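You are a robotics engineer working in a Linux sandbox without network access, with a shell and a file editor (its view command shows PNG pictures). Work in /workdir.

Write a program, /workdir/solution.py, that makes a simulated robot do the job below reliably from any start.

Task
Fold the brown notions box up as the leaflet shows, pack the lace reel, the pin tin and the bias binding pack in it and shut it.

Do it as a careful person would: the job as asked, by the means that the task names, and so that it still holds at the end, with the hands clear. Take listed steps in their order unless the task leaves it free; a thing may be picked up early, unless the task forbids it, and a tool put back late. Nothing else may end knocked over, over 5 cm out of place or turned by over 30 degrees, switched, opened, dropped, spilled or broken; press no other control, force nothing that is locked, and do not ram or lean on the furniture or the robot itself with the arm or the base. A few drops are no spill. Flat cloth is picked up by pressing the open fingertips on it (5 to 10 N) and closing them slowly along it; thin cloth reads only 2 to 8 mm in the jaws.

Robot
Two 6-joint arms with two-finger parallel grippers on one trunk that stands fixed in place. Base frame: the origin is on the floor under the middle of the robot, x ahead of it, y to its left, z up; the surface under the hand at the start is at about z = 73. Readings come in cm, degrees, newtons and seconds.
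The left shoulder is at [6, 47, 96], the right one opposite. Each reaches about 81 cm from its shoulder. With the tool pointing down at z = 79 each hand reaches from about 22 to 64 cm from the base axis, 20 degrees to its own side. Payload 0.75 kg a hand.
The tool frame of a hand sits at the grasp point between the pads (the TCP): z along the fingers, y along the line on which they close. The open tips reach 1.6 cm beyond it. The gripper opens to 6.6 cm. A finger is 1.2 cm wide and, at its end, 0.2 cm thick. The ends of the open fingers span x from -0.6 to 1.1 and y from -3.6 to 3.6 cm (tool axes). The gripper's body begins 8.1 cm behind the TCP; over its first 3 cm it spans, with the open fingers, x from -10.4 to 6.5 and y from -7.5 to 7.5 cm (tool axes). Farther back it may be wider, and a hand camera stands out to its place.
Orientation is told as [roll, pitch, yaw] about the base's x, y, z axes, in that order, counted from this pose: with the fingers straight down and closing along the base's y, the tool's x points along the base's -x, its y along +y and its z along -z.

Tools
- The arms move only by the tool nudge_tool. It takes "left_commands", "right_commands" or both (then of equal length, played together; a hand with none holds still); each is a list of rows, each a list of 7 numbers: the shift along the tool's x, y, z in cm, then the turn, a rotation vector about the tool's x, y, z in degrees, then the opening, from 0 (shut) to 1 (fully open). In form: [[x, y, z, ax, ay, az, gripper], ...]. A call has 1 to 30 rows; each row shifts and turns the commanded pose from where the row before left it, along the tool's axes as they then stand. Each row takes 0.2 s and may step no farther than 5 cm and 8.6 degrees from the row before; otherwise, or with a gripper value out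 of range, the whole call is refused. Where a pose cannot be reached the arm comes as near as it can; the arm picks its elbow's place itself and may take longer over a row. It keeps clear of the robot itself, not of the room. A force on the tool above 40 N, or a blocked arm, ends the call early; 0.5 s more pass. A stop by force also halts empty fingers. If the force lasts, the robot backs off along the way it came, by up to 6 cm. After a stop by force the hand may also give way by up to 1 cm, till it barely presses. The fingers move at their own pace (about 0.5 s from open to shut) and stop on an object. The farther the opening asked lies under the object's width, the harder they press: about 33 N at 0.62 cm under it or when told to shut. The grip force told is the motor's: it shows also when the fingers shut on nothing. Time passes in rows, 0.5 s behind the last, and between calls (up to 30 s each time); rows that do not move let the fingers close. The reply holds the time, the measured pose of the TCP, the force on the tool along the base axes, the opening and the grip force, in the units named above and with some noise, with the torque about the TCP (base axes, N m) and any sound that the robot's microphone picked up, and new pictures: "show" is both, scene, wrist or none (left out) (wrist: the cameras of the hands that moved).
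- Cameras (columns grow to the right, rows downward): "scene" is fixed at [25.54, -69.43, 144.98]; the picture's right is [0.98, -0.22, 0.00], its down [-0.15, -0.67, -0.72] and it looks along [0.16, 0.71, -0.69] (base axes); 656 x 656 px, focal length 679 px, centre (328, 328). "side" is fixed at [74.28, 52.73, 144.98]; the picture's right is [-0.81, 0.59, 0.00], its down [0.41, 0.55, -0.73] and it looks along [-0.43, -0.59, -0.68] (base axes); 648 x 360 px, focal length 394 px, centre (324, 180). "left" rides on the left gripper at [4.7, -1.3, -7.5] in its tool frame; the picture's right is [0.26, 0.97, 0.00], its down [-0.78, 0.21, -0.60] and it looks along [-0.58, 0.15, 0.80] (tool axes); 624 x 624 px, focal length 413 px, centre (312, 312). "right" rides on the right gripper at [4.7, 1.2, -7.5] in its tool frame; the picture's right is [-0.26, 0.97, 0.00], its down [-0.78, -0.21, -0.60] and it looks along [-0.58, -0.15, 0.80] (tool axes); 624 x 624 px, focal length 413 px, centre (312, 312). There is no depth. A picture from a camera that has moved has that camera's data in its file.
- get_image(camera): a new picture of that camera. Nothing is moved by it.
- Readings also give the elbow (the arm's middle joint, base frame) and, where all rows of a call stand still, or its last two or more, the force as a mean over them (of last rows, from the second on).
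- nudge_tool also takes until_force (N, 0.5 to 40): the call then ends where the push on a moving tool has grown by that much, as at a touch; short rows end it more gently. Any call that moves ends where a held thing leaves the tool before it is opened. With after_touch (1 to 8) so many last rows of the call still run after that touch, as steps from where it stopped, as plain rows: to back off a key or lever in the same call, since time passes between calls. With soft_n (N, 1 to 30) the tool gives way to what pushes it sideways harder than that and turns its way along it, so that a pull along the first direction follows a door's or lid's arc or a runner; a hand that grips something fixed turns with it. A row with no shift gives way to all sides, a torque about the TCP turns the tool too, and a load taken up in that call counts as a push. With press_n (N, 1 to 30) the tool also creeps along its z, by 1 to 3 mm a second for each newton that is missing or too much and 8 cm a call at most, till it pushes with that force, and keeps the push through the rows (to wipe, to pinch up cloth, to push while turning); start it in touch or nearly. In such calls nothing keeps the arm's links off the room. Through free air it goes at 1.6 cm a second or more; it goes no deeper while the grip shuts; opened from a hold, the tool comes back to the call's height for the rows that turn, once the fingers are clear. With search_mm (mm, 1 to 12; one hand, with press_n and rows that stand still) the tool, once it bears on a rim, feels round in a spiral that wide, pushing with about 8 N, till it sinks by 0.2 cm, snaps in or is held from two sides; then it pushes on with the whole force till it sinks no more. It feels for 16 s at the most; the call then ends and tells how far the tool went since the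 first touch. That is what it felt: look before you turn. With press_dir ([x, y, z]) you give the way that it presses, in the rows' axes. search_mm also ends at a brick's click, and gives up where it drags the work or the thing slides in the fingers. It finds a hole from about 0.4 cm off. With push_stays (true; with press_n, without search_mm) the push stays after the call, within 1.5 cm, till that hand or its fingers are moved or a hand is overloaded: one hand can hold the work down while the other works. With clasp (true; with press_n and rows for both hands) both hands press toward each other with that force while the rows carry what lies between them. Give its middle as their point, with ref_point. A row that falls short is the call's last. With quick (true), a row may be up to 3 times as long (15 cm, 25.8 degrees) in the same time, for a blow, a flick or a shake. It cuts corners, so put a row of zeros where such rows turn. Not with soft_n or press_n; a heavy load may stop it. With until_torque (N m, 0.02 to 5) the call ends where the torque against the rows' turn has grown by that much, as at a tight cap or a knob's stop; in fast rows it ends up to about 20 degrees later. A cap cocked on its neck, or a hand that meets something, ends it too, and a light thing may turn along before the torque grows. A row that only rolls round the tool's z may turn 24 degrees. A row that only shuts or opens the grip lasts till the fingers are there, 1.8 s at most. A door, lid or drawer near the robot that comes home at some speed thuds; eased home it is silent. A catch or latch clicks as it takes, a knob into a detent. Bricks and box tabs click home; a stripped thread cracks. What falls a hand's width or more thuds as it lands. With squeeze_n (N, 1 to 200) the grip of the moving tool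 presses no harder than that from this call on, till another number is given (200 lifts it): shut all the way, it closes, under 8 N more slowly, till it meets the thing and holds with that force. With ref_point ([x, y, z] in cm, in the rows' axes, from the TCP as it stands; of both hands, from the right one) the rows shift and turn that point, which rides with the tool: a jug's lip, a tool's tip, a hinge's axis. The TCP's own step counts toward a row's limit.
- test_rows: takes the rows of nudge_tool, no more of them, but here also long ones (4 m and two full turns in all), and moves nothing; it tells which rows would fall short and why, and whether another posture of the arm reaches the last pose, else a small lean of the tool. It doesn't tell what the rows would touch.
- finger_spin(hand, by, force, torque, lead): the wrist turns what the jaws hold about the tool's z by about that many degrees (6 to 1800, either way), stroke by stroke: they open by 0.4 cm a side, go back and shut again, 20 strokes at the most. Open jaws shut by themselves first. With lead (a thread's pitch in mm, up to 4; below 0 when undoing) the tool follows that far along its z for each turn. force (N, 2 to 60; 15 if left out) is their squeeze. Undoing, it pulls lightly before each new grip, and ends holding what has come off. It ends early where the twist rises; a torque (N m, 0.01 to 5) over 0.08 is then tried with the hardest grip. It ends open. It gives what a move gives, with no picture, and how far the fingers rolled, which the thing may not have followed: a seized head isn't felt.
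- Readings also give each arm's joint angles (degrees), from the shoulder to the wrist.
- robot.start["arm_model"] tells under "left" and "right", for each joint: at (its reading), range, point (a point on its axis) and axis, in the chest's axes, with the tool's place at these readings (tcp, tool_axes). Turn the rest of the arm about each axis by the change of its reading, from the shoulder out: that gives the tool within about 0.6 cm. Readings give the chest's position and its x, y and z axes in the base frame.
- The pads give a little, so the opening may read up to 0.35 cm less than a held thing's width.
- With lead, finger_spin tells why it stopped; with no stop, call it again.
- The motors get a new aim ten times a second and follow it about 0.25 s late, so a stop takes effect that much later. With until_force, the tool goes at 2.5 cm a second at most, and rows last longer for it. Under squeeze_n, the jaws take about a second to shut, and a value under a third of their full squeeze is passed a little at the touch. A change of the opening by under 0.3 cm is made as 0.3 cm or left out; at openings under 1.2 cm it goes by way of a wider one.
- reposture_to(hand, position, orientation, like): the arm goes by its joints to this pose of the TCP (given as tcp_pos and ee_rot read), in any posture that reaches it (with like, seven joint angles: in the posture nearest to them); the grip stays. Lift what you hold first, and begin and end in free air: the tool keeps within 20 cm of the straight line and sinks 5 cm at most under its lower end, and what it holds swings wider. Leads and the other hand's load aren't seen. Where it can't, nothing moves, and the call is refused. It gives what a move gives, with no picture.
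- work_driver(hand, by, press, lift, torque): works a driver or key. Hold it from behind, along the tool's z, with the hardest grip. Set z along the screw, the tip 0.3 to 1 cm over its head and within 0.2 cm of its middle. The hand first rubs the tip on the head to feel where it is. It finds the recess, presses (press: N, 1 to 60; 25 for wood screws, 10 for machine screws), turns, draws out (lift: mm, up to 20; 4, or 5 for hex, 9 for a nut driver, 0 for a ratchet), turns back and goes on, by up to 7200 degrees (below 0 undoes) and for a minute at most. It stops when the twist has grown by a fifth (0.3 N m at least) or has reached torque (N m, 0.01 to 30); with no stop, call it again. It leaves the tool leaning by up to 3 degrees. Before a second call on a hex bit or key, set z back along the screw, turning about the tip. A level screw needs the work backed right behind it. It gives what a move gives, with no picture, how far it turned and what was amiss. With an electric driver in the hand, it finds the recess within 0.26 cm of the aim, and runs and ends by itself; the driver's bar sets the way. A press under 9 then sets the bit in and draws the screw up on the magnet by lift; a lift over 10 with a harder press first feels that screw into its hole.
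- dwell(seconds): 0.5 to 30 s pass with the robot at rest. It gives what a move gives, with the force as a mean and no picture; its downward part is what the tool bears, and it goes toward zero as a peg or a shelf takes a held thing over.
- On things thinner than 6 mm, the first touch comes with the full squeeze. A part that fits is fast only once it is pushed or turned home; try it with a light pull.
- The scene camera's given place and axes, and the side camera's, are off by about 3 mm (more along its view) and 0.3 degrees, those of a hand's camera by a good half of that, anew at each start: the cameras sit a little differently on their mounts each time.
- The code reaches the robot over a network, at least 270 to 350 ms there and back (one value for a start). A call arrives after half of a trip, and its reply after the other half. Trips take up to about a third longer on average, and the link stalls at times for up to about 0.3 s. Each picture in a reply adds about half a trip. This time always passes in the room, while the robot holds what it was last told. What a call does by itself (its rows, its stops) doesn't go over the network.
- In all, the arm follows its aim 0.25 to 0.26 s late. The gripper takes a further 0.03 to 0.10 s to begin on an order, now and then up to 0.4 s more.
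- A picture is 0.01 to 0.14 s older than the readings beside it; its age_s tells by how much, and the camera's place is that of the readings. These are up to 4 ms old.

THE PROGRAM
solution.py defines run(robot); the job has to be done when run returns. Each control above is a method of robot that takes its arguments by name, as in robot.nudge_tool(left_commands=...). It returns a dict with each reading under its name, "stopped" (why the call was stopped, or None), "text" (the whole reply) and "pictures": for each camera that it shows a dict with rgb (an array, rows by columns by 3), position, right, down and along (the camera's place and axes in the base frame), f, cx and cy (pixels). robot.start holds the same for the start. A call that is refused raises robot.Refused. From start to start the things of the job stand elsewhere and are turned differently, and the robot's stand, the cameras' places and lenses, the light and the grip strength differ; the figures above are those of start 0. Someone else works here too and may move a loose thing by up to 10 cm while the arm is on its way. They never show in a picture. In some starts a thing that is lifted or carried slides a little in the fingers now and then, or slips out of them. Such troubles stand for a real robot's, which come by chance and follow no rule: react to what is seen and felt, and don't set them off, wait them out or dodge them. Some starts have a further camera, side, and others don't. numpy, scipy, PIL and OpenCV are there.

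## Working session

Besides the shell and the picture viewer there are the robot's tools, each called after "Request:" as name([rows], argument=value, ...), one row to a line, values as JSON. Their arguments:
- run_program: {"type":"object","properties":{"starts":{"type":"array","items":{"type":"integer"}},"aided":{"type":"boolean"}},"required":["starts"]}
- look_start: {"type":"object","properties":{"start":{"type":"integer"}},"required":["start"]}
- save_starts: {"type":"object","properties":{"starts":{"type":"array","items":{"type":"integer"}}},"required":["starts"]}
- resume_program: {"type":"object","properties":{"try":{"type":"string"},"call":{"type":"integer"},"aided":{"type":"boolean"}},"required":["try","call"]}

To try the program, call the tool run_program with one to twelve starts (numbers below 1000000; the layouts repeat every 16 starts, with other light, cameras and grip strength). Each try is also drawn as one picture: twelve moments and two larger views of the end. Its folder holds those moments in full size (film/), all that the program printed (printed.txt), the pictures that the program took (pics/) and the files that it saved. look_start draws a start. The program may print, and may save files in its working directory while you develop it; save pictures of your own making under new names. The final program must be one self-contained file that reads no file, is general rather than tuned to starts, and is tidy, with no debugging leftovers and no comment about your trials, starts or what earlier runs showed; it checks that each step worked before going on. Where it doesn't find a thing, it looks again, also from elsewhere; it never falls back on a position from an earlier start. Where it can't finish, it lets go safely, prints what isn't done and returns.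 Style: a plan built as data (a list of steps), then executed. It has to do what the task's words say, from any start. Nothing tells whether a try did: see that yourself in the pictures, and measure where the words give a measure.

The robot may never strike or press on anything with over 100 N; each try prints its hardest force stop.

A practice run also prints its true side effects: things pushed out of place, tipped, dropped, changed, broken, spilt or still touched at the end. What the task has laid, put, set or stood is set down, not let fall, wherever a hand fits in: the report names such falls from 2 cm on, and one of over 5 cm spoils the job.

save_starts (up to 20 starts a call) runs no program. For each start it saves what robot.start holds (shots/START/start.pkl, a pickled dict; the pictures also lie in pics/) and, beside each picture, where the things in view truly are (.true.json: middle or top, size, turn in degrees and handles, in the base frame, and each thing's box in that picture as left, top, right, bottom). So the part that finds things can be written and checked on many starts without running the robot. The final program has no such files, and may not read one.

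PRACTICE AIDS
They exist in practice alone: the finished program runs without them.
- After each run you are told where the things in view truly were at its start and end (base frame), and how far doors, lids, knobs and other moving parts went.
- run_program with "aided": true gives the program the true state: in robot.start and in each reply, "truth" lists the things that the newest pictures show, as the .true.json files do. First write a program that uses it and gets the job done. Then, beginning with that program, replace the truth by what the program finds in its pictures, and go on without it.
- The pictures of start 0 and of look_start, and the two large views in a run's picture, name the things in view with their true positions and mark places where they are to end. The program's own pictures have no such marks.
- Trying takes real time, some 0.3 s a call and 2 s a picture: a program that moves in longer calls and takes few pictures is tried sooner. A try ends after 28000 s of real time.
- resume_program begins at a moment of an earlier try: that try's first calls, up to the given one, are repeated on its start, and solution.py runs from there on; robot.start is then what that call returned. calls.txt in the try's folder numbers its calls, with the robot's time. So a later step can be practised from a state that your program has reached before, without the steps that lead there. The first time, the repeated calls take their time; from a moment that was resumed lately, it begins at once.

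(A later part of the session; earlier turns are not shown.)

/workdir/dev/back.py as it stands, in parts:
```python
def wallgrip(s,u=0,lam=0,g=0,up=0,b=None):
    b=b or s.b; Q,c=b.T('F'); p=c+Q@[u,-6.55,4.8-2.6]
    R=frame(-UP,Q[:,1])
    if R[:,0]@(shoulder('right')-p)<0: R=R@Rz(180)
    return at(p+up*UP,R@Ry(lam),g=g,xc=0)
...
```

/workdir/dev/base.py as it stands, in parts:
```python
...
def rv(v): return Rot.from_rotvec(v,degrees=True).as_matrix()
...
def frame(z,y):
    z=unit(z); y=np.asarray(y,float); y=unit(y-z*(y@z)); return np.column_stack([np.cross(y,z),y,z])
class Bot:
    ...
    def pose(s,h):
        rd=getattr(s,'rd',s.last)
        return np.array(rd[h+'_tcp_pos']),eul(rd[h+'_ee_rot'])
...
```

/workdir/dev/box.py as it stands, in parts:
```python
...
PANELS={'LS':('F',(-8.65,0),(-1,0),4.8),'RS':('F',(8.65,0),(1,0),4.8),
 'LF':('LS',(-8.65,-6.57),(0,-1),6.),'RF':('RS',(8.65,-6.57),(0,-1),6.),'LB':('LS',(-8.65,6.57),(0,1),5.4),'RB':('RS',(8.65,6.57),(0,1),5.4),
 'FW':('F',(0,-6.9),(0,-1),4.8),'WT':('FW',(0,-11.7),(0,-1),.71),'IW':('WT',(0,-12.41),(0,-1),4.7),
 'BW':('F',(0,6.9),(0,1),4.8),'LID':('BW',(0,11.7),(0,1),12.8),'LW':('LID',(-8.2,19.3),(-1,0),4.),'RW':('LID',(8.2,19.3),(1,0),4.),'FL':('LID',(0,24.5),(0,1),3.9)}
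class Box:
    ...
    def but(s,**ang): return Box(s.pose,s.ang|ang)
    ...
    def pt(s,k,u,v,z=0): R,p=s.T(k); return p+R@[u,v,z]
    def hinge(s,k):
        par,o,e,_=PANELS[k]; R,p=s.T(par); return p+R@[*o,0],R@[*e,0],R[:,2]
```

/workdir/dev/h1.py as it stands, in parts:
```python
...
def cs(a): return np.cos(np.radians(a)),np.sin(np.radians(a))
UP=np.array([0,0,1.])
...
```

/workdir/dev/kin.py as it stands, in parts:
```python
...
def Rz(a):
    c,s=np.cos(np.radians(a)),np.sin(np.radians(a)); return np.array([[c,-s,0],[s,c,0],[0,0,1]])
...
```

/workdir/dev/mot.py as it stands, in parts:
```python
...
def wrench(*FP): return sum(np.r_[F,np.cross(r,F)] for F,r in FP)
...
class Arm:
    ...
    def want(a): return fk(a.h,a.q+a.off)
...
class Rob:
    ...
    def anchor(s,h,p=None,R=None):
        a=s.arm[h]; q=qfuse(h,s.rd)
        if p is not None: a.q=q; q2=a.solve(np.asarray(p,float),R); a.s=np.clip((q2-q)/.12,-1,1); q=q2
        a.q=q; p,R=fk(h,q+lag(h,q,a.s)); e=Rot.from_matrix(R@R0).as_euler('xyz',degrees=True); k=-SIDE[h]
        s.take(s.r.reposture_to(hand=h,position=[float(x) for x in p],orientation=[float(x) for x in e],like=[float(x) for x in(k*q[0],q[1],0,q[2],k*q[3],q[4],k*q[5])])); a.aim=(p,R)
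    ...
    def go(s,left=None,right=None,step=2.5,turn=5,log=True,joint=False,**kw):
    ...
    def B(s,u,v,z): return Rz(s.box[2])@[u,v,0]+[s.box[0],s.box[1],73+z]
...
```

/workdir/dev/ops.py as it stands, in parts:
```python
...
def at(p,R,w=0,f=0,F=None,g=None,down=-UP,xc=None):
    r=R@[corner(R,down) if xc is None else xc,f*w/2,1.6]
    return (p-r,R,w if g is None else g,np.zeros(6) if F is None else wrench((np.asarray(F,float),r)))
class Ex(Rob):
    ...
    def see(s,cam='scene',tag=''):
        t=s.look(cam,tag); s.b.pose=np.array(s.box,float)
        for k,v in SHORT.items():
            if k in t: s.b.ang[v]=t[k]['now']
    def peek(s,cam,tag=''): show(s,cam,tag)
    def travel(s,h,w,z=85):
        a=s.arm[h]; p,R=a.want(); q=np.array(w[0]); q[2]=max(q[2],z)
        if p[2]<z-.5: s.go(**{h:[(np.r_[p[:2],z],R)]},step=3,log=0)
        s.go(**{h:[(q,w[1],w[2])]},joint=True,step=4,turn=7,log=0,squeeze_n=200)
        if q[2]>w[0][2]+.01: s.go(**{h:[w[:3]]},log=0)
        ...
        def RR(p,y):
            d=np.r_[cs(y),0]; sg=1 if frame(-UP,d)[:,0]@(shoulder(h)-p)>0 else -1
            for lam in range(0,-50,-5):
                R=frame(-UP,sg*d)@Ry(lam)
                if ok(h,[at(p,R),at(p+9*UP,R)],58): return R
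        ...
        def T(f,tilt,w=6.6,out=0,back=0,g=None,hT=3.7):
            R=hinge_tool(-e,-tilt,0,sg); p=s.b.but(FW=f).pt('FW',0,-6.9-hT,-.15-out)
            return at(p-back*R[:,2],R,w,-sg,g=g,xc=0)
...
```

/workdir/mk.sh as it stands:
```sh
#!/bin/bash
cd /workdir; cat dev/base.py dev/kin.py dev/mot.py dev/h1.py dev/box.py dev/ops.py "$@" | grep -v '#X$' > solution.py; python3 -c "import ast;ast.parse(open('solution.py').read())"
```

Request:
resume_program(try="064_start9", call=291, aided=true)

```text
start 9: the program ran to its end; ended at 725 s after 131 calls; force stops 0; side effects: notions box front is still touched; notions box inner is still touched; picture: runs/065_start9/film.png
truly, at the start (base frame, cm): brown notions box middle [44.6, -11.6, 73.1], turned 3.0 degrees; lace reel middle [44.2, 34.4, 73.9], turned -4.0 degrees; brown notions box inside top [44.6, -11.4, 73.3], turned 3.0 degrees; pin tin middle [34.6, -34.6, 73.9], turned 95.0 degrees; bias binding pack middle [32.8, 25.2, 73.8], turned -43.0 degrees; brown notions box left front ear middle [34.0, -21.6, 73.1], turned to -0.0 degrees (shut 90.0, open 0.0); brown notions box left side middle [33.5, -12.1, 73.1], turned to 0.0 degrees (shut 90.0, open 0.0); brown notions box front wall middle [45.0, -20.9, 73.1], turned to -0.0 degrees (shut 90.0, open 0.0); brown notions box wall top middle [45.1, -23.6, 73.1], turned to -0.0 degrees (shut 90.0, open 0.0); brown notions box inner wall middle [45.3, -26.3, 73.1], turned to 0.0 degrees (shut 90.0, open 0.0); brown notions box lid flap middle [43.4, 14.9, 73.1], turned to 0.0 degrees (shut 90.0, open 0.0); brown notions box left back ear middle [33.1, -2.8, 73.1], turned to 0.0 degrees (shut 90.0, open 0.0); brown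 notions box back wall middle [44.2, -2.3, 73.1], turned to -0.0 degrees (shut 90.0, open 0.0); brown notions box left lid wing middle [33.8, 6.4, 73.1], turned to 0.0 degrees (shut 90.0, open 0.0); brown notions box lid middle [43.8, 6.5, 73.1], turned to -0.0 degrees (shut 90.0, open 0.0); brown notions box right front ear middle [56.1, -20.6, 73.1], turned to -0.0 degrees (shut 90.0, open 0.0)
truly, at the end (base frame, cm): brown notions box middle [40.7, 0.0, 73.1], turned -2.0 degrees; lace reel middle [52.2, 41.0, 75.5], turned -8.0 degrees; brown notions box inside top [40.7, 0.2, 73.3], turned -2.0 degrees; pin tin middle [55.9, -42.2, 73.9], turned 95.0 degrees; bias binding pack middle [60.3, 32.9, 73.8], turned 0.0 degrees; brown notions box wall top middle [40.5, -6.6, 77.9], turned to 90.2 degrees (shut 90.0, open 0.0); brown notions box inner wall middle [40.5, -6.3, 75.6], turned to 90.4 degrees (shut 90.0, open 0.0); brown notions box front wall middle [40.5, -6.9, 75.6], turned to 89.9 degrees (shut 90.0, open 0.0); brown notions box left side middle [32.0, 0.3, 75.6], turned to 89.2 degrees (shut 90.0, open 0.0); brown notions box right side middle [49.4, -0.3, 75.6], turned to 90.0 degrees (shut 90.0, open 0.0); brown notions box left back ear middle [35.0, 7.3, 75.6], turned to 78.9 degrees (shut 90.0, open 0.0); brown notions box right back ear middle [47.0, 6.8, 75.5], turned to 80.9 degrees (shut 90.0, open 0.0); brown notions box back wall middle [41.1, 9.3, 73.2], turned to -0.0 degrees (shut 90.0, open 0.0); brown notions box lid middle [41.4, 18.1, 73.1], turned to 0.0 degrees (shut 90.0, open 0.0); brown notions box lid flap middle [41.7, 25.0, 75.0], turned to 73.8 degrees (shut 90.0, open 0.0); brown notions box left lid wing middle [33.4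, 18.7, 74.9], turned to 94.2 degrees (shut 90.0, open 0.0)
truly, parts that move: brown notions box left front ear turns from 90 (shut) to 0 (open) degrees: -0 at the start, -0 to 89.6 on the way, 89.6 at the end; brown notions box left side turns from 90 (shut) to 0 (open) degrees: 0 at the start, 0 to 89.2 on the way, 89.2 at the end; brown notions box front wall turns from 90 (shut) to 0 (open) degrees: -0 at the start, -0 to 90.3 on the way, 89.9 at the end; brown notions box wall top turns from 90 (shut) to 0 (open) degrees: -0 at the start, -0 to 90.2 on the way, 90.2 at the end; brown notions box inner wall turns from 90 (shut) to 0 (open) degrees: 0 at the start, 0 to 90.6 on the way, 90.4 at the end; brown notions box lid flap turns from 90 (shut) to 0 (open) degrees: 0 at the start, 0 to 139.2 on the way, 73.8 at the end; brown notions box left back ear turns from 90 (shut) to 0 (open) degrees: 0 at the start, 0 to 79.1 on the way, 78.9 at the end; brown notions box back wall turns from 90 (shut) to 0 (open) degrees: -0 at the start, -0.7 to 2.9 on the way, -0 at the end
LB=79 RB=81 FW=90 WT=90 IW=90 LW=33
#77 t=634 l e=[-0.4   0.22 -0.13] er=[ 0.6  0.5 -0.2] F=[-7.  6.  2.] w=0.39 g=4.5
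   grab2 [78] [40.4, 0.2, 73.3] -1.0 1 LS=89 RS=90 LB=79 RB=81 FW=90 WT=90 IW=90 BW=3 LW=82
#79 t=638 l e=[-0.2   0.4  -0.11] er=[ 0.7  0.2 -0.3] F=[-14.  10.   5.] w=0.39 g=4.1
   over [80] [40.7, 0.1, 73.1] -2.0 0 LS=89 RS=90 LB=79 FW=90 WT=90 IW=90 BW=1 LID=2 LW=133 RW=93
   done [83] [40.6, 0.1, 73.2] -1.0 0 LS=89 RS=90 LF=90 RF=90 LB=79 FW=90 WT=90 IW=90 LW=70
  lean LW left 0 -1
   crush [88] [40.6, 0.1, 73.2] -2.0 0 LS=89 RS=90 LB=79 FW=90 WT=90 IW=90 LW=172 RW=93
   done [90] [40.6, 0.1, 73.2] -2.0 0 LS=89 RS=90 LB=79 RB=81 FW=90 WT=90 IW=90 LW=94
  lean FL left 0 1
   inner [[-2.1, -0.06], [4.45, 0.06]] [-3.8, 2.5, 10.7] 6.55 0.0
   touch [[-2.18, 0.13], [4.4, -0.34]] [3.7, -2.2, 9.1] 6.6 0.2
   slid [[-1.82, 0.11], [4.4, -0.34]] [-3.1, 3.5, 7.7] 6.24 1.1
   level [[-1.83, -0.08], [4.41, -0.37]] [-10.7, 8.2, 17.9] 6.24 1.3
   squeezed [[-1.88, -0.08], [3.84, -0.35]] [-10.3, 15.1, 26.2] 5.72 7.2
   roll [[-1.9, -0.0], [3.58, 1.09]] [-10.3, 16.3, 18.7] 5.59 10.9
    [101] [40.6, 0.1, 73.2] -2.0 0 LS=89 RS=90 LB=79 RB=81 FW=90 WT=90 IW=90 LW=94 RW=93 FL=21
   roll [[-1.81, 0.06], [2.87, 2.33]] [-10.3, 16.2, 16.6] 5.2 8.7
    [103] [40.6, 0.1, 73.2] -2.0 0 LS=89 RS=90 LB=79 RB=81 FW=90 WT=90 IW=90 LW=94 RW=93 FL=41
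   pinched [106] [40.6, 0.0, 73.2] -2.0 0 LS=89 RS=90 LB=79 RB=81 FW=90 WT=90 IW=90 LW=94 RW=93 FL=17
   squeezed [[-2.34, -0.03], [3.74, 0.03]] [-5.7, 10.6, 14.8] 6.08 9.4
   roll [[-2.2, -0.01], [3.19, 1.46]] [-12.7, 15.3, 25.5] 5.59 8.7
    [114] [40.7, 0.0, 73.2] -2.0 0 LS=89 RS=90 LB=79 RB=81 FW=90 WT=90 IW=90 LW=94 RW=93 FL=41
   roll [[-2.1, 0.06], [2.09, 2.62]] [-10.9, 15.7, 21.9] 4.91 2.8
    [116] [40.7, 0.0, 73.2] -2.0 0 LS=89 RS=90 LB=79 FW=90 WT=90 IW=90 LW=94 RW=93 FL=66
   pinched [119] [40.7, 0.0, 73.1] -2.0 0 LS=89 RS=90 LB=79 RB=81 FW=90 WT=90 IW=90 LW=94 RW=93 FL=32
#122 t=710 l e=[0.03 0.   0.01] er=[-0.2  0.1  0. ] F=[-9.  5.  2.] w=0.18 g=29.9
   grab2 [123] [40.7, 0.0, 73.1] -2.0 0 LS=89 RS=90 LB=79 RB=81 FW=90 WT=90 IW=90 LW=94 RW=93 FL=89
#124 t=714 l e=[-0.05 -0.12  0.09] er=[-0.4  0.1 -0.1] F=[-8. 11.  6.] w=0.18 g=29.9
   over [125] [40.7, 0.0, 73.1] -2.0 0 LS=89 RS=90 LB=79 FW=90 WT=90 IW=90 LW=94 RW=93 FL=139
   done [128] [40.7, 0.0, 73.1] -2.0 0 LS=89 RS=90 LB=79 RB=81 FW=90 WT=90 IW=90 LW=94 RW=93 FL=74
    [131] [40.7, 0.0, 73.1] -2.0 0 LS=89 RS=90 LB=79 RB=81 FW=90 WT=90 IW=90 LW=94 FL=74
```

```bash
cd /workdir && tail -2 runs/065_start9/calls.txt && cat >> dev/back.py <<'E'
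def slant(s,sv,lam,roll=0):
    Q=Rz(s.b.pose[2]); c,sn=cs(lam); z=Q@[0,sv*sn,-c]
    return frame(z,np.cross(UP,Q@[0,sv,0]))@Rz(roll)
def raise_back(s):
    O,e,n=s.b.hinge('FW'); O=O-.15*UP; ax=np.cross(e,UP)
    p,R=wallgrip(s)[:2]
    def tl(t): Q=rv(-ax*t); return (O+Q@(p-O),Q@R,0)
    RL=slant(s,-1,55); B=s.b.but()
    def L(bw,lid=0,r=10.5,out=0,F=0):
        b=B.but(BW=bw,LID=lid); Q,_=b.T('LID'); return at(b.pt('LID',0,11.7+r,-.15-out),RL,g=3,xc=-.6,F=-F*Q[:,2])
    s.go(right=[tl(t) for t in(5,10,15)]); s.peek('scene','tilt')
    w=L(14); s.travel('left',(w[0]+6*Rz(B.pose[2])[:,1],*w[1:]))
    s.go(left=[w,L(25),L(30)],right=[tl(15),tl(15),tl(10)]); s.peek('scene','under')
    s.go(left=[L(35),L(40),L(45)],right=[tl(5),tl(0),(*tl(0),wrench((8*UP,0*UP)))])
    s.go(left=[L(55,F=1),L(65,F=1),L(75,F=1),L(85,F=1.5),L(90,F=2),L(90,10,F=2)]); s.peek('left','up'); s.peek('scene')
    s.go(left=[L(f) for f in(80,70,60,50,40)]+[L(40,out=2)]); s.see('scene','rest')
E
cat > dev/e34.py <<'E'
def run(robot):
    s=Ex(robot,9,[40.7,0,-2],dict(LS=89,RS=89,LF=90,RF=90,FW=89,WT=90,IW=89,LB=79,RB=81,LW=94,RW=93,FL=74),['left'])
    a=s.arm['right']; a.g=0; w=wallgrip(s); s.anchor('right',w[0],w[1])
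    raise_back(s)
E
./mk.sh dev/back.py dev/e34.py
```

```text
421 724.3 s nudge_tool
422 724.6 s get_image
```

Request:
resume_program(try="065_start9", call=422, aided=true)

```text
start 9: the program ran to its end; ended at 748 s after 14 calls; force stops 0; side effects: notions box front is still touched; notions box inner is still touched; notions box flap is still touched; picture: runs/066_start9/film.png
truly, at the start (base frame, cm): brown notions box middle [44.6, -11.6, 73.1], turned 3.0 degrees; lace reel middle [44.2, 34.4, 73.9], turned -4.0 degrees; brown notions box inside top [44.6, -11.4, 73.3], turned 3.0 degrees; pin tin middle [34.6, -34.6, 73.9], turned 95.0 degrees; bias binding pack middle [32.8, 25.2, 73.8], turned -43.0 degrees; brown notions box left front ear middle [34.0, -21.6, 73.1], turned to -0.0 degrees (shut 90.0, open 0.0); brown notions box left side middle [33.5, -12.1, 73.1], turned to 0.0 degrees (shut 90.0, open 0.0); brown notions box front wall middle [45.0, -20.9, 73.1], turned to -0.0 degrees (shut 90.0, open 0.0); brown notions box wall top middle [45.1, -23.6, 73.1], turned to -0.0 degrees (shut 90.0, open 0.0); brown notions box inner wall middle [45.3, -26.3, 73.1], turned to 0.0 degrees (shut 90.0, open 0.0); brown notions box lid flap middle [43.4, 14.9, 73.1], turned to 0.0 degrees (shut 90.0, open 0.0); brown notions box left back ear middle [33.1, -2.8, 73.1], turned to 0.0 degrees (shut 90.0, open 0.0); brown notions box back wall middle [44.2, -2.3, 73.1], turned to -0.0 degrees (shut 90.0, open 0.0); brown notions box left lid wing middle [33.8, 6.4, 73.1], turned to 0.0 degrees (shut 90.0, open 0.0); brown notions box lid middle [43.8, 6.5, 73.1], turned to -0.0 degrees (shut 90.0, open 0.0); brown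 notions box right front ear middle [56.1, -20.6, 73.1], turned to -0.0 degrees (shut 90.0, open 0.0)
truly, at the end (base frame, cm): brown notions box middle [41.1, -0.2, 73.1], turned -3.0 degrees; lace reel middle [52.2, 41.0, 75.5], turned -8.0 degrees; brown notions box inside top [41.1, -0.1, 73.3], turned -3.0 degrees; pin tin middle [55.9, -42.2, 73.9], turned 95.0 degrees; bias binding pack middle [60.3, 32.9, 73.8], turned 0.0 degrees; brown notions box inner wall middle [40.7, -6.5, 75.6], turned to 91.0 degrees (shut 90.0, open 0.0); brown notions box front wall middle [40.7, -7.1, 75.6], turned to 90.2 degrees (shut 90.0, open 0.0); brown notions box wall top middle [40.7, -6.8, 78.0], turned to 89.6 degrees (shut 90.0, open 0.0); brown notions box lid flap middle [42.3, 20.5, 82.6], turned to 84.3 degrees (shut 90.0, open 0.0); brown notions box lid middle [42.1, 16.5, 77.1], turned to 37.7 degrees (shut 90.0, open 0.0); brown notions box left side middle [32.4, 0.3, 75.6], turned to 89.2 degrees (shut 90.0, open 0.0); brown notions box right side middle [49.7, -0.7, 75.6], turned to 89.8 degrees (shut 90.0, open 0.0); brown notions box left lid wing middle [34.0, 16.1, 78.7], turned to 94.2 degrees (shut 90.0, open 0.0); brown notions box right lid wing middle [50.1, 15.2, 78.7], turned to 93.4 degrees (shut 90.0, open 0.0); brown notions box left back ear middle [35.5, 7.2, 75.6], turned to 79.0 degrees (shut 90.0, open 0.0); brown notions box right back ear middle [47.5, 6.4, 75.6], turned to 81.1 degrees (shut 90.0, open 0.0)
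truly, parts that move: brown notions box left front ear turns from 90 (shut) to 0 (open) degrees: -0 at the start, -0 to -0 on the way, -0 at the end; brown notions box left side turns from 90 (shut) to 0 (open) degrees: 0 at the start, 0 to 89.2 on the way, 89.2 at the end; brown notions box front wall turns from 90 (shut) to 0 (open) degrees: -0 at the start, -0 to 90.5 on the way, 90.2 at the end; brown notions box wall top turns from 90 (shut) to 0 (open) degrees: -0 at the start, -0 to 90.2 on the way, 89.6 at the end; brown notions box inner wall turns from 90 (shut) to 0 (open) degrees: 0 at the start, 0 to 91 on the way, 91 at the end; brown notions box lid flap turns from 90 (shut) to 0 (open) degrees: 0 at the start, 0 to 139.2 on the way, 84.3 at the end; brown notions box left back ear turns from 90 (shut) to 0 (open) degrees: 0 at the start, 0 to 115.8 on the way, 79 at the end; brown notions box back wall turns from 90 (shut) to 0 (open) degrees: -0 at the start, -1 to 17.8 on the way, 17.8 at the end
#3 t=728 r e=[ 0.03 -0.06 -0.23] er=[-0.5  0.1  0.2] F=[ 8.  9. -6.] w=0.86 g=29.9
   tilt [4] [40.9, -0.3, 74.9] -2.0 14 LS=89 RS=90 LB=79 RB=81 FW=90 WT=90 IW=90 BW=-1 LW=94 FL=74
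#7 t=738 l e=[ 0.09  0.18 -0.28] er=[ 0.4  0.1 -0.1] F=[ 7. -1. -8.] w=2.99 g=0.1
#7 t=738 r e=[ 0.04 -0.23 -0.02] er=[ 0.2  0.3 -0.2] F=[-8. -8.  2.] w=0.83 g=29.6
   under [8] [41.0, -0.3, 74.7] -2.0 10 LS=89 RS=90 LB=79 FW=90 WT=90 IW=90 BW=9 LID=7 LW=94 RW=93 FL=74
#9 t=740 l e=[-0.12  0.36 -0.3 ] er=[ 0.5 -0.  -0.2] F=[ 1.  2. -8.] w=2.99 g=0.1
#9 t=740 r e=[-0.07 -0.12 -0.28] er=[-0.5  0.4 -0.5] F=[ -7. -10.  10.] w=0.86 g=29.9
#10 t=743 l e=[-0.23  0.2   0.02] er=[ 0.4 -0.1 -0.2] F=[-10.  11.   5.] w=3.02 g=1.3
   up [11] [40.9, 0.0, 73.4] -2.0 2 LS=89 RS=90 LB=115 RB=117 FW=90 WT=90 IW=91 LID=86 LW=95 RW=94 FL=74
    [12] [40.9, 0.0, 73.4] -2.0 2 LS=89 RS=90 LB=116 RB=118 FW=90 WT=90 IW=91 LID=86 LW=95 RW=94 FL=74
#13 t=747 l e=[0.87 1.36 0.24] er=[ 0.1 -0.7  1.6] F=[-0. 10. 12.] w=3.04 g=1.8
   rest [14] [41.1, -0.2, 73.1] -3.0 0 LS=89 RS=90 LB=79 RB=81 FW=90 WT=90 IW=91 LID=38 LW=94 RW=93 FL=84
```

```bash
cd /workdir && cat >> dev/back.py <<'E'
def ear_sweep(s,h,k,R,th0,top=172,r=3.6,z=3.2):
    su=PANELS[PANELS[k][0]][2][0]; ev=PANELS[k][2][1]; B=s.b.but()
    def P(f,out=0,up=0,F=0):
        b=B.but(**{k:f}); Q,_=b.T(k); N=-Q[:,2]; n=R.T@N
        sup=abs(n[0])*.75+abs(n[1])*1.0
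        return at(b.pt(k,su*(8.65+z),ev*(6.57+r),-.15-sup-out)+up*UP,R,xc=0,F=F*N)
    G=lambda *W,**kw:s.go(**{h:list(W)},**kw)
    s.travel(h,P(th0,1,4),z=84); G(P(th0,1),*[P(f,F=1.5) for f in np.linspace(th0,top,8)],step=1.5); s.peek(h,'swept')
    G(*[P(f,.3) for f in np.linspace(top,90,6)],P(85,1),P(85,1,4),step=1.5,log=0); s.see(h,'done')
E
cat > dev/e35.py <<'E'
def run(robot):
    s=Ex(robot,9,[40.7,0,-2],dict(LS=89,RS=89,LF=90,RF=90,FW=89,WT=90,IW=89,LB=79,RB=81,LW=94,RW=93,FL=74),['left'])
    a=s.arm['right']; a.g=0; w=wallgrip(s); s.anchor('right',w[0],w[1])
    for k in('LB','RB'): ear_sweep(s,'left',k,slant(s,-1,20),79)
    raise_back(s)
E
./mk.sh dev/back.py dev/e35.py
```

```text
(no output)
```

Request:
resume_program(try="065_start9", call=422, aided=true)

```text
start 9: the program ran to its end; ended at 769 s after 28 calls; force stops 0; side effects: notions box front is still touched; notions box inner is still touched; picture: runs/067_start9/film.png
truly, at the start (base frame, cm): brown notions box middle [44.6, -11.6, 73.1], turned 3.0 degrees; lace reel middle [44.2, 34.4, 73.9], turned -4.0 degrees; brown notions box inside top [44.6, -11.4, 73.3], turned 3.0 degrees; pin tin middle [34.6, -34.6, 73.9], turned 95.0 degrees; bias binding pack middle [32.8, 25.2, 73.8], turned -43.0 degrees; brown notions box left front ear middle [34.0, -21.6, 73.1], turned to -0.0 degrees (shut 90.0, open 0.0); brown notions box left side middle [33.5, -12.1, 73.1], turned to 0.0 degrees (shut 90.0, open 0.0); brown notions box front wall middle [45.0, -20.9, 73.1], turned to -0.0 degrees (shut 90.0, open 0.0); brown notions box wall top middle [45.1, -23.6, 73.1], turned to -0.0 degrees (shut 90.0, open 0.0); brown notions box inner wall middle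 [45.3, -26.3, 73.1], turned to 0.0 degrees (shut 90.0, open 0.0); brown notions box lid flap middle [43.4, 14.9, 73.1], turned to 0.0 degrees (shut 90.0, open 0.0); brown notions box left back ear middle [33.1, -2.8, 73.1], turned to 0.0 degrees (shut 90.0, open 0.0); brown notions box back wall middle [44.2, -2.3, 73.1], turned to -0.0 degrees (shut 90.0, open 0.0); brown notions box left lid wing middle [33.8, 6.4, 73.1], turned to 0.0 degrees (shut 90.0, open 0.0); brown notions box lid middle [43.8, 6.5, 73.1], turned to -0.0 degrees (shut 90.0, open 0.0); brown notions box right front ear middle [56.1, -20.6, 73.1], turned to -0.0 degrees (shut 90.0, open 0.0)
truly, at the end (base frame, cm): brown notions box middle [41.4, -0.2, 73.2], turned -3.0 degrees; lace reel middle [52.2, 41.0, 75.5], turned -8.0 degrees; brown notions box inside top [41.5, 0.0, 73.3], turned -3.0 degrees; pin tin middle [55.9, -42.2, 73.9], turned 95.0 degrees; bias binding pack middle [60.3, 32.9, 73.8], turned 0.0 degrees; brown notions box wall top middle [41.1, -6.8, 78.0], turned to 89.9 degrees (shut 90.0, open 0.0); brown notions box inner wall middle [41.1, -6.4, 75.6], turned to 90.6 degrees (shut 90.0, open 0.0); brown notions box front wall middle [41.1, -7.1, 75.6], turned to 89.5 degrees (shut 90.0, open 0.0); brown notions box lid flap middle [42.5, 20.1, 86.2], turned to 58.3 degrees (shut 90.0, open 0.0); brown notions box lid middle [42.2, 15.4, 80.3], turned to 0.5 degrees (shut 90.0, open 0.0); brown notions box right lid wing middle [50.3, 14.1, 81.8], turned to 93.3 degrees (shut 90.0, open 0.0); brown notions box left side middle [32.8, 0.3, 75.6], turned to 89.2 degrees (shut 90.0, open 0.0); brown notions box left lid wing middle [34.1, 15.0, 81.8], turned to 94.2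 degrees (shut 90.0, open 0.0); brown notions box right side middle [50.1, -0.6, 75.6], turned to 90.0 degrees (shut 90.0, open 0.0); brown notions box left back ear middle [35.8, 6.6, 75.6], turned to 91.6 degrees (shut 90.0, open 0.0); brown notions box right back ear middle [47.7, 6.2, 75.6], turned to 87.7 degrees (shut 90.0, open 0.0)
truly, parts that move: brown notions box left front ear turns from 90 (shut) to 0 (open) degrees: -0 at the start, -0 to 90 on the way, 89.8 at the end; brown notions box left side turns from 90 (shut) to 0 (open) degrees: 0 at the start, 0 to 89.2 on the way, 89.2 at the end; brown notions box front wall turns from 90 (shut) to 0 (open) degrees: -0 at the start, -0 to 90.5 on the way, 89.5 at the end; brown notions box wall top turns from 90 (shut) to 0 (open) degrees: -0 at the start, -0 to 90.3 on the way, 89.9 at the end; brown notions box inner wall turns from 90 (shut) to 0 (open) degrees: 0 at the start, 0 to 90.6 on the way, 90.6 at the end; brown notions box lid flap turns from 90 (shut) to 0 (open) degrees: 0 at the start, 0 to 73.8 on the way, 58.3 at the end; brown notions box left back ear turns from 90 (shut) to 0 (open) degrees: 0 at the start, 0 to 172 on the way, 91.6 at the end; brown notions box back wall turns from 90 (shut) to 0 (open) degrees: -0 at the start, -0.8 to 89.7 on the way, 89.7 at the end
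#5 t=734 l e=[-0.14  0.05 -0.18] er=[ 0.2  0.  -0.4] F=[ 9. -8. -4.] w=0.0 g=23.4
   swept [6] [41.0, 0.0, 73.4] -2.0 1 LS=89 RS=90 LB=172 RB=81 FW=90 WT=90 IW=90 LW=94 RW=93
   done [8] [41.0, 0.0, 73.4] -2.0 1 LS=89 RS=90 LB=92 RB=81 FW=90 WT=90 IW=90 LW=94 RW=93
#12 t=745 l e=[0.07 0.26 0.07] er=[ 0.3 -0.1 -0. ] F=[-15.  11.   4.] w=0.0 g=23.2
   swept [13] [41.3, -0.1, 73.5] -3.0 1 LS=89 RS=90 LB=92 RB=161 FW=90 WT=90 IW=90 LW=94 RW=93
   done [15] [41.3, -0.1, 73.4] -3.0 1 LS=89 RS=90 LF=90 LB=92 RB=88 FW=90 WT=90 IW=90 RW=93
#16 t=750 r e=[-0.08 -0.08 -0.19] er=[-0.3  0.2  0. ] F=[10.  9. -7.] w=0.83 g=29.8
   tilt [17] [41.4, -0.4, 74.9] -3.0 14 LS=89 RS=90 LF=90 LB=92 RB=88 FW=90 WT=90 IW=90 BW=-1 RW=93
#21 t=759 l e=[ 0.04  0.29 -0.21] er=[ 0.4  0.1 -0.1] F=[ 7. -1. -8.] w=2.99 g=0.6
#21 t=759 r e=[ 0.05 -0.11 -0.05] er=[ 0.  -0.  -0.2] F=[-8. -9.  2.] w=0.83 g=30.4
   under [22] [41.5, -0.3, 74.6] -3.0 10 LS=89 RS=90 LF=90 FW=90 WT=90 IW=90 BW=9 LID=7 LW=94 RW=93 FL=58
#23 t=761 l e=[-0.11  0.4  -0.39] er=[0.4 0.2 0. ] F=[-0.  2. -8.] w=2.99 g=0.7
#23 t=761 r e=[-0.05 -0.17 -0.25] er=[-0.2  0.1 -0.2] F=[-7. -7. 10.] w=0.86 g=30.2
#24 t=764 l e=[-0.44 -0.23 -0.19] er=[ 0.3  0.2 -0.6] F=[-7.  7.  2.] w=2.99 g=0.1
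   up [25] [41.4, -0.2, 73.3] -3.0 1 LS=89 RS=90 LB=92 FW=90 WT=90 IW=90 BW=89 LID=10 LW=94 RW=93 FL=58
    [26] [41.4, -0.2, 73.3] -3.0 1 LS=89 RS=90 LB=92 FW=90 WT=90 IW=90 BW=90 LID=10 LW=94 RW=93 FL=58
#27 t=768 l e=[ 0.19  0.04 -0.01] er=[ 0.4 -0.3 -0.1] F=[2. 0. 3.] w=2.99 g=0.0
   rest [28] [41.4, -0.2, 73.2] -3.0 0 LS=89 RS=90 LB=92 RB=88 FW=90 WT=90 IW=91 LW=94 RW=93 FL=58
```

```bash
cd /workdir && cat >> dev/back.py <<'E'
def shut(s):
    B=s.b.but(); RL=slant(s,-1,50); RR=slant(s,1,55); V=Rz(B.pose[2])[:,1]
    def L(bw,lid=0,r=10.5,out=0,F=0,fw=0,R=RL):
        b=B.but(BW=bw,LID=lid); Q,_=b.T('LID'); return at(b.pt('LID',0,11.7+r,-.15-out),R,g=4,xc=0 if bw+lid<150 else .6,F=-F*Q[:,2]+fw*V)
    def Rt(v,z,F=0): return at(B.pt('F',0,v,z),RR,g=4,xc=0,F=-F*V)
    p,R=s.arm['right'].want(); s.go(right=[(p,R,3),(p,R,3),(p+5*UP,R,3)],log=0)
    s.travel('right',Rt(-9.5,3.5),z=83); s.go(right=[Rt(-7.4,3.5)])
    bw=s.b.ang['BW']
    s.go(left=[L(bw,out=1.5),*[L(f,F=1) for f in(55,65,75,85)],L(90,F=2),L(90,12,F=2),L(90,24,9,F=2)]); s.peek('scene','up')
    s.go(left=[L(90,36,7.5,F=3),L(90,48,6,F=3),L(90,58,5,F=4)]); s.peek('scene','58')
    s.go(right=[Rt(-9.5,4),Rt(-10,7.5)],log=0)
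    s.go(left=[L(90,66,4.5,F=5,fw=1)]); s.peek('right','66')
    s.go(right=[Rt(-8,7.3,2),Rt(-6.5,7.1,6),Rt(-5.9,7,7)],left=[L(90,66,4.5,F=6,fw=2),L(90,66,4.5,F=7,fw=3)],step=1); s.peek('right','pushed')
    s.go(right=[Rt(-5.9,6.6,7),Rt(-5.9,6.2,7)],left=[L(90,72,4.5,F=8,fw=3),L(90,78,4.5,F=10,fw=3)],step=1); s.peek('right','in'); s.peek('scene')
    s.go(right=[Rt(-8,6.5),Rt(-11,9)],left=[L(90,80,4.5,F=10),L(90,80,7,F=8)],step=1); s.peek('right','free')
    s.go(left=[L(90,85,9,F=8),L(90,90,10.5,F=10)],step=1); s.peek('right','down')
    s.go(left=[L(90,90,10.5,F=20)]*2); s.peek('right','pressed')
    s.go(left=[L(90,90,10.5),L(90,90,10.5,out=4),L(90,90,10.5,out=8)]); s.see('right','off'); s.see('scene')
E
cat > dev/e36.py <<'E'
def run(robot):
    s=Ex(robot,9,[41.4,-.2,-3],dict(LS=89,RS=89,LF=90,RF=90,FW=89,WT=90,IW=89,LB=92,RB=88,LW=94,RW=93,FL=58,BW=39),['left','right'])
    shut(s)
E
./mk.sh dev/back.py dev/e36.py
```

```text
(no output)
```

Request:
resume_program(try="067_start9", call=450, aided=true)

```text
start 9: the program ran to its end; ended at 806 s after 28 calls; force stops 1, the hardest at 40 N; side effects: notions box lid is still touched; picture: runs/068_start9/film.png
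truly, at the start (base frame, cm): brown notions box middle [44.6, -11.6, 73.1], turned 3.0 degrees; lace reel middle [44.2, 34.4, 73.9], turned -4.0 degrees; brown notions box inside top [44.6, -11.4, 73.3], turned 3.0 degrees; pin tin middle [34.6, -34.6, 73.9], turned 95.0 degrees; bias binding pack middle [32.8, 25.2, 73.8], turned -43.0 degrees; brown notions box left front ear middle [34.0, -21.6, 73.1], turned to -0.0 degrees (shut 90.0, open 0.0); brown notions box left side middle [33.5, -12.1, 73.1], turned to 0.0 degrees (shut 90.0, open 0.0); brown notions box front wall middle [45.0, -20.9, 73.1], turned to -0.0 degrees (shut 90.0, open 0.0); brown notions box wall top middle [45.1, -23.6, 73.1], turned to -0.0 degrees (shut 90.0, open 0.0); brown notions box inner wall middle [45.3, -26.3, 73.1], turned to 0.0 degrees (shut 90.0, open 0.0); brown notions box lid flap middle [43.4, 14.9, 73.1], turned to 0.0 degrees (shut 90.0, open 0.0); brown notions box left back ear middle [33.1, -2.8, 73.1], turned to 0.0 degrees (shut 90.0, open 0.0); brown notions box back wall middle [44.2, -2.3, 73.1], turned to -0.0 degrees (shut 90.0, open 0.0); brown notions box left lid wing middle [33.8, 6.4, 73.1], turned to 0.0 degrees (shut 90.0, open 0.0); brown notions box lid middle [43.8, 6.5, 73.1], turned to -0.0 degrees (shut 90.0, open 0.0); brown notions box right front ear middle [56.1, -20.6, 73.1], turned to -0.0 degrees (shut 90.0, open 0.0)
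truly, at the end (base frame, cm): brown notions box middle [42.2, -20.7, 74.1], turned -3.0 degrees; lace reel middle [52.2, 41.0, 75.5], turned -8.0 degrees; brown notions box inside top [42.2, -20.5, 74.3], turned -3.0 degrees; pin tin middle [55.9, -42.2, 73.9], turned 95.0 degrees; bias binding pack middle [60.3, 32.9, 73.8], turned 0.0 degrees; brown notions box lid flap middle [42.9, -5.3, 91.8], turned to 58.6 degrees (shut 90.0, open 0.0); brown notions box lid middle [42.8, -7.8, 84.6], turned to 0.7 degrees (shut 90.0, open 0.0); brown notions box back wall middle [42.6, -12.5, 77.1], turned to 49.2 degrees (shut 90.0, open 0.0); brown notions box left back ear middle [36.5, -14.3, 77.5], turned to 91.6 degrees (shut 90.0, open 0.0); brown notions box left lid wing middle [34.7, -8.8, 85.8], turned to 94.2 degrees (shut 90.0, open 0.0); brown notions box right back ear middle [48.5, -14.7, 77.5], turned to 87.7 degrees (shut 90.0, open 0.0); brown notions box right lid wing middle [50.8, -9.6, 85.8], turned to 93.2 degrees (shut 90.0, open 0.0); brown notions box left side middle [33.5, -20.6, 76.5], turned to 89.1 degrees (shut 90.0, open 0.0); brown notions box right side middle [50.8, -21.4, 76.5], turned to 89.5 degrees (shut 90.0, open 0.0); brown notions box wall top middle [41.8, -27.9, 78.0], turned to 88.6 degrees (shut 90.0, open 0.0); brown notions box inner wall middle [41.9, -27.2, 75.7], turned to 90.5 degrees (shut 90.0, open 0.0)
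truly, parts that move: brown notions box left front ear turns from 90 (shut) to 0 (open) degrees: -0 at the start, -0 to -0 on the way, -0 at the end; brown notions box left side turns from 90 (shut) to 0 (open) degrees: 0 at the start, 0 to 89.2 on the way, 89.1 at the end; brown notions box front wall turns from 90 (shut) to 0 (open) degrees: -0 at the start, -0 to 90.5 on the way, 89.4 at the end; brown notions box wall top turns from 90 (shut) to 0 (open) degrees: -0 at the start, -0 to 90.3 on the way, 88.6 at the end; brown notions box inner wall turns from 90 (shut) to 0 (open) degrees: 0 at the start, 0 to 90.7 on the way, 90.5 at the end; brown notions box lid flap turns from 90 (shut) to 0 (open) degrees: 0 at the start, 0 to 73.8 on the way, 58.6 at the end; brown notions box left back ear turns from 90 (shut) to 0 (open) degrees: 0 at the start, 0 to 172 on the way, 91.6 at the end; brown notions box back wall turns from 90 (shut) to 0 (open) degrees: -0 at the start, -0.8 to 90.8 on the way, 49.2 at the end
#7 t=781 r e=[-0.11  0.02 -0.04] er=[-0.1  0.2 -0.1] F=[-5. -4.  4.] w=4.03 g=0.0
#8 t=785 l e=[-0.52 -0.15 -0.07] er=[ 0.  -0.1 -0.6] F=[-8.  8.  6.] w=4.0 g=0.2
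   up [9] [41.6, 0.8, 78.0] -4.0 45 LS=89 RS=90 LB=92 RB=89 FW=89 WT=89 IW=90 BW=87 LID=1 LW=94 RW=93 FL=58
   TXT ['stopped in row 3 (left hand): the force on the tool passed its limit at 40 N (the readings are from after the stop); the commanded pose is now the measured one']
#10 t=787 l e=[0. 0. 0.] er=[0. 0. 0.] F=[ 2.  1. -4.] w=3.98 g=0.0
   58 [11] [43.4, -0.2, 77.1] -5.0 35 LS=89 RS=90 LB=94 RB=94 FW=89 WT=89 IW=90 BW=91 LID=1 LW=94 RW=93 FL=58
#13 t=790 l e=[-1.38 -1.47  1.13] er=[-0.8 -1.1 -2.1] F=[-7.  6.  4.] w=4.0 g=0.0
   66 [14] [42.3, -19.6, 73.1] -2.0 0 LS=89 RS=90 LB=92 RB=88 WT=89 IW=90 BW=43 LW=94 RW=93 FL=59
#15 t=792 l e=[-1.72 -2.04  1.21] er=[-1.2 -1.9 -2.9] F=[-1.  1.  3.] w=4.0 g=0.0
#15 t=792 r e=[-0.42  0.56  0.76] er=[ 0.6 -0.3  0.6] F=[-6. -5.  4.] w=4.03 g=0.0
   pushed [16] [42.3, -19.6, 73.1] -2.0 0 LS=89 RS=90 LB=92 RB=88 WT=89 IW=90 BW=43 LW=94 RW=93 FL=59
#17 t=794 l e=[-1.99 -1.55  0.38] er=[-0.2 -0.8 -3. ] F=[-8.  7.  5.] w=4.0 g=0.1
#17 t=794 r e=[-0.31  0.59  0.82] er=[ 0.6 -0.5  0.6] F=[-4. -4.  4.] w=4.03 g=0.1
   in [18] [42.3, -19.6, 73.1] -2.0 0 LS=89 RS=90 LB=92 RB=88 WT=89 IW=90 BW=42 LW=94 RW=93 FL=59
    [19] [42.3, -19.6, 73.1] -2.0 0 LS=89 RS=90 LB=92 RB=88 WT=89 IW=90 BW=42 LW=94 RW=93 FL=59
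#20 t=798 l e=[-1.13 -0.78  0.45] er=[ 0.3 -0.8 -2.1] F=[-7.  8.  5.] w=4.0 g=0.0
#20 t=798 r e=[ 0.81 -1.04  0.31] er=[ 0.4 -0.3 -1.1] F=[ 8.  4. -7.] w=4.03 g=0.1
   free [21] [42.3, -19.6, 73.1] -2.0 0 LS=89 RS=90 LB=92 RB=88 WT=89 IW=90 BW=42 LW=94 RW=93 FL=59
#22 t=800 l e=[-0.84 -0.16 -0.1 ] er=[ 0.5 -0.6 -1.3] F=[-8.  8.  5.] w=4.0 g=0.1
   down [23] [42.2, -20.4, 73.2] -3.0 0 LS=89 RS=90 LB=92 RB=88 WT=89 IW=90 BW=44 LW=94 RW=93 FL=59
#24 t=802 l e=[-1.2   0.23 -1.96] er=[ 2.1  0.2 -1.5] F=[-1.  2.  3.] w=4.0 g=0.0
   pressed [25] [42.2, -20.4, 73.1] -3.0 0 LS=89 RS=90 LB=92 RB=88 WT=89 IW=90 BW=43 LW=94 RW=93 FL=59
#26 t=805 l e=[-0.56 -0.68  1.74] er=[-1.1 -1.5 -1. ] F=[ 1. -3. -6.] w=4.0 g=0.0
   off [27] [42.2, -20.7, 74.1] -3.0 8 LS=89 RS=90 LB=92 RB=88 WT=89 IW=90 BW=49 LID=1 LW=94 RW=93 FL=59
    [28] [42.2, -20.7, 74.1] -3.0 8 LS=89 RS=90 LB=92 RB=88 WT=89 IW=90 BW=49 LID=1 LW=94 RW=93 FL=59
```

```bash
cd /workdir && python3 - <<'E'
s=open('dev/back.py').read()
s=s.replace("s.travel('right',Rt(-9.5,3.5),z=83); s.go(right=[Rt(-7.4,3.5)])",
"""RS=slant(s,1,60)
    def S(g,back=0,up=0,F=0): return at(B.pt('F',-8.65,-.3,3.1)-back*RS[:,2]+up*UP,RS,g=g,xc=0,F=F*UP)
    s.travel('right',S(2,0,4),z=83); s.go(right=[S(2),*[S(0)]*4,S(0,F=8)])""")
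s=s.replace("""s.go(left=[L(90,36,7.5,F=3),L(90,48,6,F=3),L(90,58,5,F=4)]); s.peek('scene','58')
    s.go(right=[Rt(-9.5,4),Rt(-10,7.5)],log=0)""","""s.go(left=[L(90,36,7.5,F=3),L(90,50,5.5,F=3)]); s.peek('scene','50')
    s.go(right=[S(0),S(2),S(2),S(2,4,.3),S(2,10,.3)]); s.peek('scene','released')
    s.go(right=[Rt(-10.5,7.5)],log=0)""")
open('dev/back.py','w').write(s)
E
./mk.sh dev/back.py dev/e36.py
```

```text
(no output)
```

Request:
resume_program(try="067_start9", call=450, aided=true)

```text
start 9: the program ran to its end; ended at 810 s after 30 calls; force stops 0; side effects: notions box flap is still touched; picture: runs/069_start9/film.png
truly, at the start (base frame, cm): brown notions box middle [44.6, -11.6, 73.1], turned 3.0 degrees; lace reel middle [44.2, 34.4, 73.9], turned -4.0 degrees; brown notions box inside top [44.6, -11.4, 73.3], turned 3.0 degrees; pin tin middle [34.6, -34.6, 73.9], turned 95.0 degrees; bias binding pack middle [32.8, 25.2, 73.8], turned -43.0 degrees; brown notions box left front ear middle [34.0, -21.6, 73.1], turned to -0.0 degrees (shut 90.0, open 0.0); brown notions box left side middle [33.5, -12.1, 73.1], turned to 0.0 degrees (shut 90.0, open 0.0); brown notions box front wall middle [45.0, -20.9, 73.1], turned to -0.0 degrees (shut 90.0, open 0.0); brown notions box wall top middle [45.1, -23.6, 73.1], turned to -0.0 degrees (shut 90.0, open 0.0); brown notions box inner wall middle [45.3, -26.3, 73.1], turned to 0.0 degrees (shut 90.0, open 0.0); brown notions box lid flap middle [43.4, 14.9, 73.1], turned to 0.0 degrees (shut 90.0, open 0.0); brown notions box left back ear middle [33.1, -2.8, 73.1], turned to 0.0 degrees (shut 90.0, open 0.0); brown notions box back wall middle [44.2, -2.3, 73.1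], turned to -0.0 degrees (shut 90.0, open 0.0); brown notions box left lid wing middle [33.8, 6.4, 73.1], turned to 0.0 degrees (shut 90.0, open 0.0); brown notions box lid middle [43.8, 6.5, 73.1], turned to -0.0 degrees (shut 90.0, open 0.0); brown notions box right front ear middle [56.1, -20.6, 73.1], turned to -0.0 degrees (shut 90.0, open 0.0)
truly, at the end (base frame, cm): brown notions box middle [42.8, -3.5, 73.2], turned -3.0 degrees; lace reel middle [52.2, 41.0, 75.5], turned -8.0 degrees; brown notions box inside top [42.8, -3.4, 73.3], turned -3.0 degrees; pin tin middle [55.9, -42.2, 73.9], turned 95.0 degrees; bias binding pack middle [60.3, 32.9, 73.8], turned 0.0 degrees; brown notions box lid flap middle [42.4, -10.8, 80.9], turned to -2.2 degrees (shut 90.0, open 0.0); brown notions box wall top middle [42.5, -10.1, 78.0], turned to 88.1 degrees (shut 90.0, open 0.0); brown notions box front wall middle [42.5, -10.5, 75.6], turned to 89.4 degrees (shut 90.0, open 0.0); brown notions box inner wall middle [42.5, -9.7, 75.6], turned to 91.0 degrees (shut 90.0, open 0.0); brown notions box lid middle [42.8, -2.6, 79.2], turned to 82.4 degrees (shut 90.0, open 0.0); brown notions box left lid wing middle [34.7, -2.9, 77.5], turned to 93.3 degrees (shut 90.0, open 0.0); brown notions box back wall middle [43.1, 3.5, 75.6], turned to 86.4 degrees (shut 90.0, open 0.0); brown notions box left side middle [34.1, -3.1, 75.6], turned to 89.9 degrees (shut 90.0, open 0.0); brown notions box left back ear middle [37.1, 3.3, 75.6], turned to 89.4 degrees (shut 90.0, open 0.0); brown notions box right lid wing middle [50.9, -3.6, 77.5], turned to 92.5 degrees (shut 90.0, open 0.0); brown notions box right back ear middle [49.0, 2.8, 75.5], turned to 89.4 degrees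 (shut 90.0, open 0.0)
truly, parts that move: brown notions box left front ear turns from 90 (shut) to 0 (open) degrees: -0 at the start, -0 to -0 on the way, -0 at the end; brown notions box left side turns from 90 (shut) to 0 (open) degrees: 0 at the start, 0 to 91.1 on the way, 89.9 at the end; brown notions box front wall turns from 90 (shut) to 0 (open) degrees: -0 at the start, -0 to 90.6 on the way, 89.4 at the end; brown notions box wall top turns from 90 (shut) to 0 (open) degrees: -0 at the start, -0 to 89.9 on the way, 88.1 at the end; brown notions box inner wall turns from 90 (shut) to 0 (open) degrees: 0 at the start, 0 to 91.1 on the way, 91 at the end; brown notions box lid flap turns from 90 (shut) to 0 (open) degrees: 0 at the start, -69 to 69.4 on the way, -2.2 at the end; brown notions box left back ear turns from 90 (shut) to 0 (open) degrees: 0 at the start, 0 to 91.6 on the way, 89.4 at the end; brown notions box back wall turns from 90 (shut) to 0 (open) degrees: -0 at the start, -0 to 90.6 on the way, 86.4 at the end
#7 t=782 r e=[0.53 0.4  1.07] er=[ 1.4 -1.9  0.4] F=[-2. -6. 24.] w=0.26 g=30.0
#8 t=786 l e=[-0.15  0.09 -0.16] er=[ 0.4  0.2 -0.2] F=[-7.  8.  5.] w=4.0 g=0.0
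   up [9] [41.8, 0.0, 73.1] -6.0 0 LS=91 LB=92 RB=90 FW=90 WT=88 IW=91 BW=91 LID=25 LW=94 RW=93 FL=58
#10 t=788 l e=[-0.45 -0.39  0.65] er=[-0.2  0.4 -0.5] F=[-9. 11. 18.] w=4.13 g=4.6
   50 [11] [41.8, 0.0, 73.1] -6.0 0 LS=91 LB=92 RB=90 FW=90 WT=88 IW=91 BW=90 LID=50 LW=94 RW=93 FL=59
#12 t=791 r e=[-0.08  0.04 -0.21] er=[-0.1 -0.   0.1] F=[ 5.  4. -9.] w=1.95 g=0.1
   released [13] [42.0, -0.6, 73.1] -4.0 0 LS=90 LB=91 RB=90 FW=89 WT=88 IW=91 BW=90 LID=51 LW=94 RW=93 FL=59
#15 t=794 l e=[-0.44 -0.28 -0.25] er=[ 0.2  0.3 -0.4] F=[-5.  5.  7.] w=3.98 g=0.1
   66 [16] [42.0, -0.6, 73.1] -4.0 0 LS=90 LB=91 RB=90 FW=89 WT=88 IW=91 BW=90 LID=72 LW=94 RW=93 FL=59
#17 t=797 l e=[-0.37 -0.26 -0.56] er=[ 0.5  0.1 -0.4] F=[-3.  9.  9.] w=3.98 g=0.0
#17 t=797 r e=[ 0.05 -0.3  -0.09] er=[-0.3  0.1 -0.3] F=[ -7. -15.   7.] w=3.95 g=0.0
   pushed [18] [42.1, -0.4, 73.1] -4.0 0 LS=90 LB=91 RB=89 FW=89 WT=88 IW=91 BW=87 LID=80 LW=94 RW=93 FL=68
#19 t=798 l e=[-0.23 -0.14  0.07] er=[-0.2  0.2 -0.3] F=[-10.  14.  21.] w=4.0 g=0.0
#19 t=798 r e=[ 0.2  -0.4   0.14] er=[-0.4 -0.3 -0.1] F=[-10. -20.  11.] w=3.98 g=0.9
   in [20] [42.3, -0.3, 73.1] -4.0 0 LS=90 LB=91 RB=90 FW=91 WT=88 IW=91 BW=89 LID=81 LW=94 RW=93 FL=64
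    [21] [42.3, -0.3, 73.1] -4.0 0 LS=90 RS=90 LB=91 FW=91 WT=88 IW=91 BW=89 LID=81 LW=94 RW=93 FL=64
#22 t=802 l e=[ 0.15  0.51 -0.57] er=[0.5 0.3 0.1] F=[-8. 10. 12.] w=4.0 g=0.1
#22 t=802 r e=[-0.11  0.03 -0.17] er=[-0.3 -0.1  0. ] F=[ 7.  5. -8.] w=3.95 g=0.1
   free [23] [42.5, -1.6, 73.1] -3.0 0 LS=90 RS=90 LB=91 FW=89 WT=88 IW=91 BW=91 LID=86 LW=94 RW=93 FL=35
#24 t=804 l e=[ 0.24 -0.06  0.49] er=[-0.7  0.   0.3] F=[-6.  7. 18.] w=4.0 g=0.1
   down [25] [42.8, -3.5, 73.1] -3.0 0 LS=90 RS=90 LB=91 FW=89 WT=88 IW=91 BW=90 LID=89 LW=94 RW=93 FL=3
#26 t=806 l e=[ 0.41 -0.13  0.34] er=[-0.7 -0.   0.7] F=[ 4. -2. 27.] w=4.0 g=0.1
   pressed [27] [42.8, -3.5, 73.1] -3.0 0 LS=90 RS=90 LB=89 FW=89 WT=88 IW=91 BW=88 LID=96 LW=93 RW=93 FL=-69
#28 t=809 l e=[-0.25  0.06 -0.32] er=[ 0.6  0.4 -0.1] F=[ 0. -0. -7.] w=4.0 g=0.1
   off [29] [42.8, -3.5, 73.2] -3.0 0 LS=90 LB=89 RB=89 FW=89 WT=88 IW=91 BW=86 LID=82 LW=93 RW=92 FL=-2
    [30] [42.8, -3.5, 73.2] -3.0 0 LS=90 LB=89 RB=89 FW=89 WT=88 IW=91 BW=86 LID=82 LW=93 RW=92 FL=-2
```

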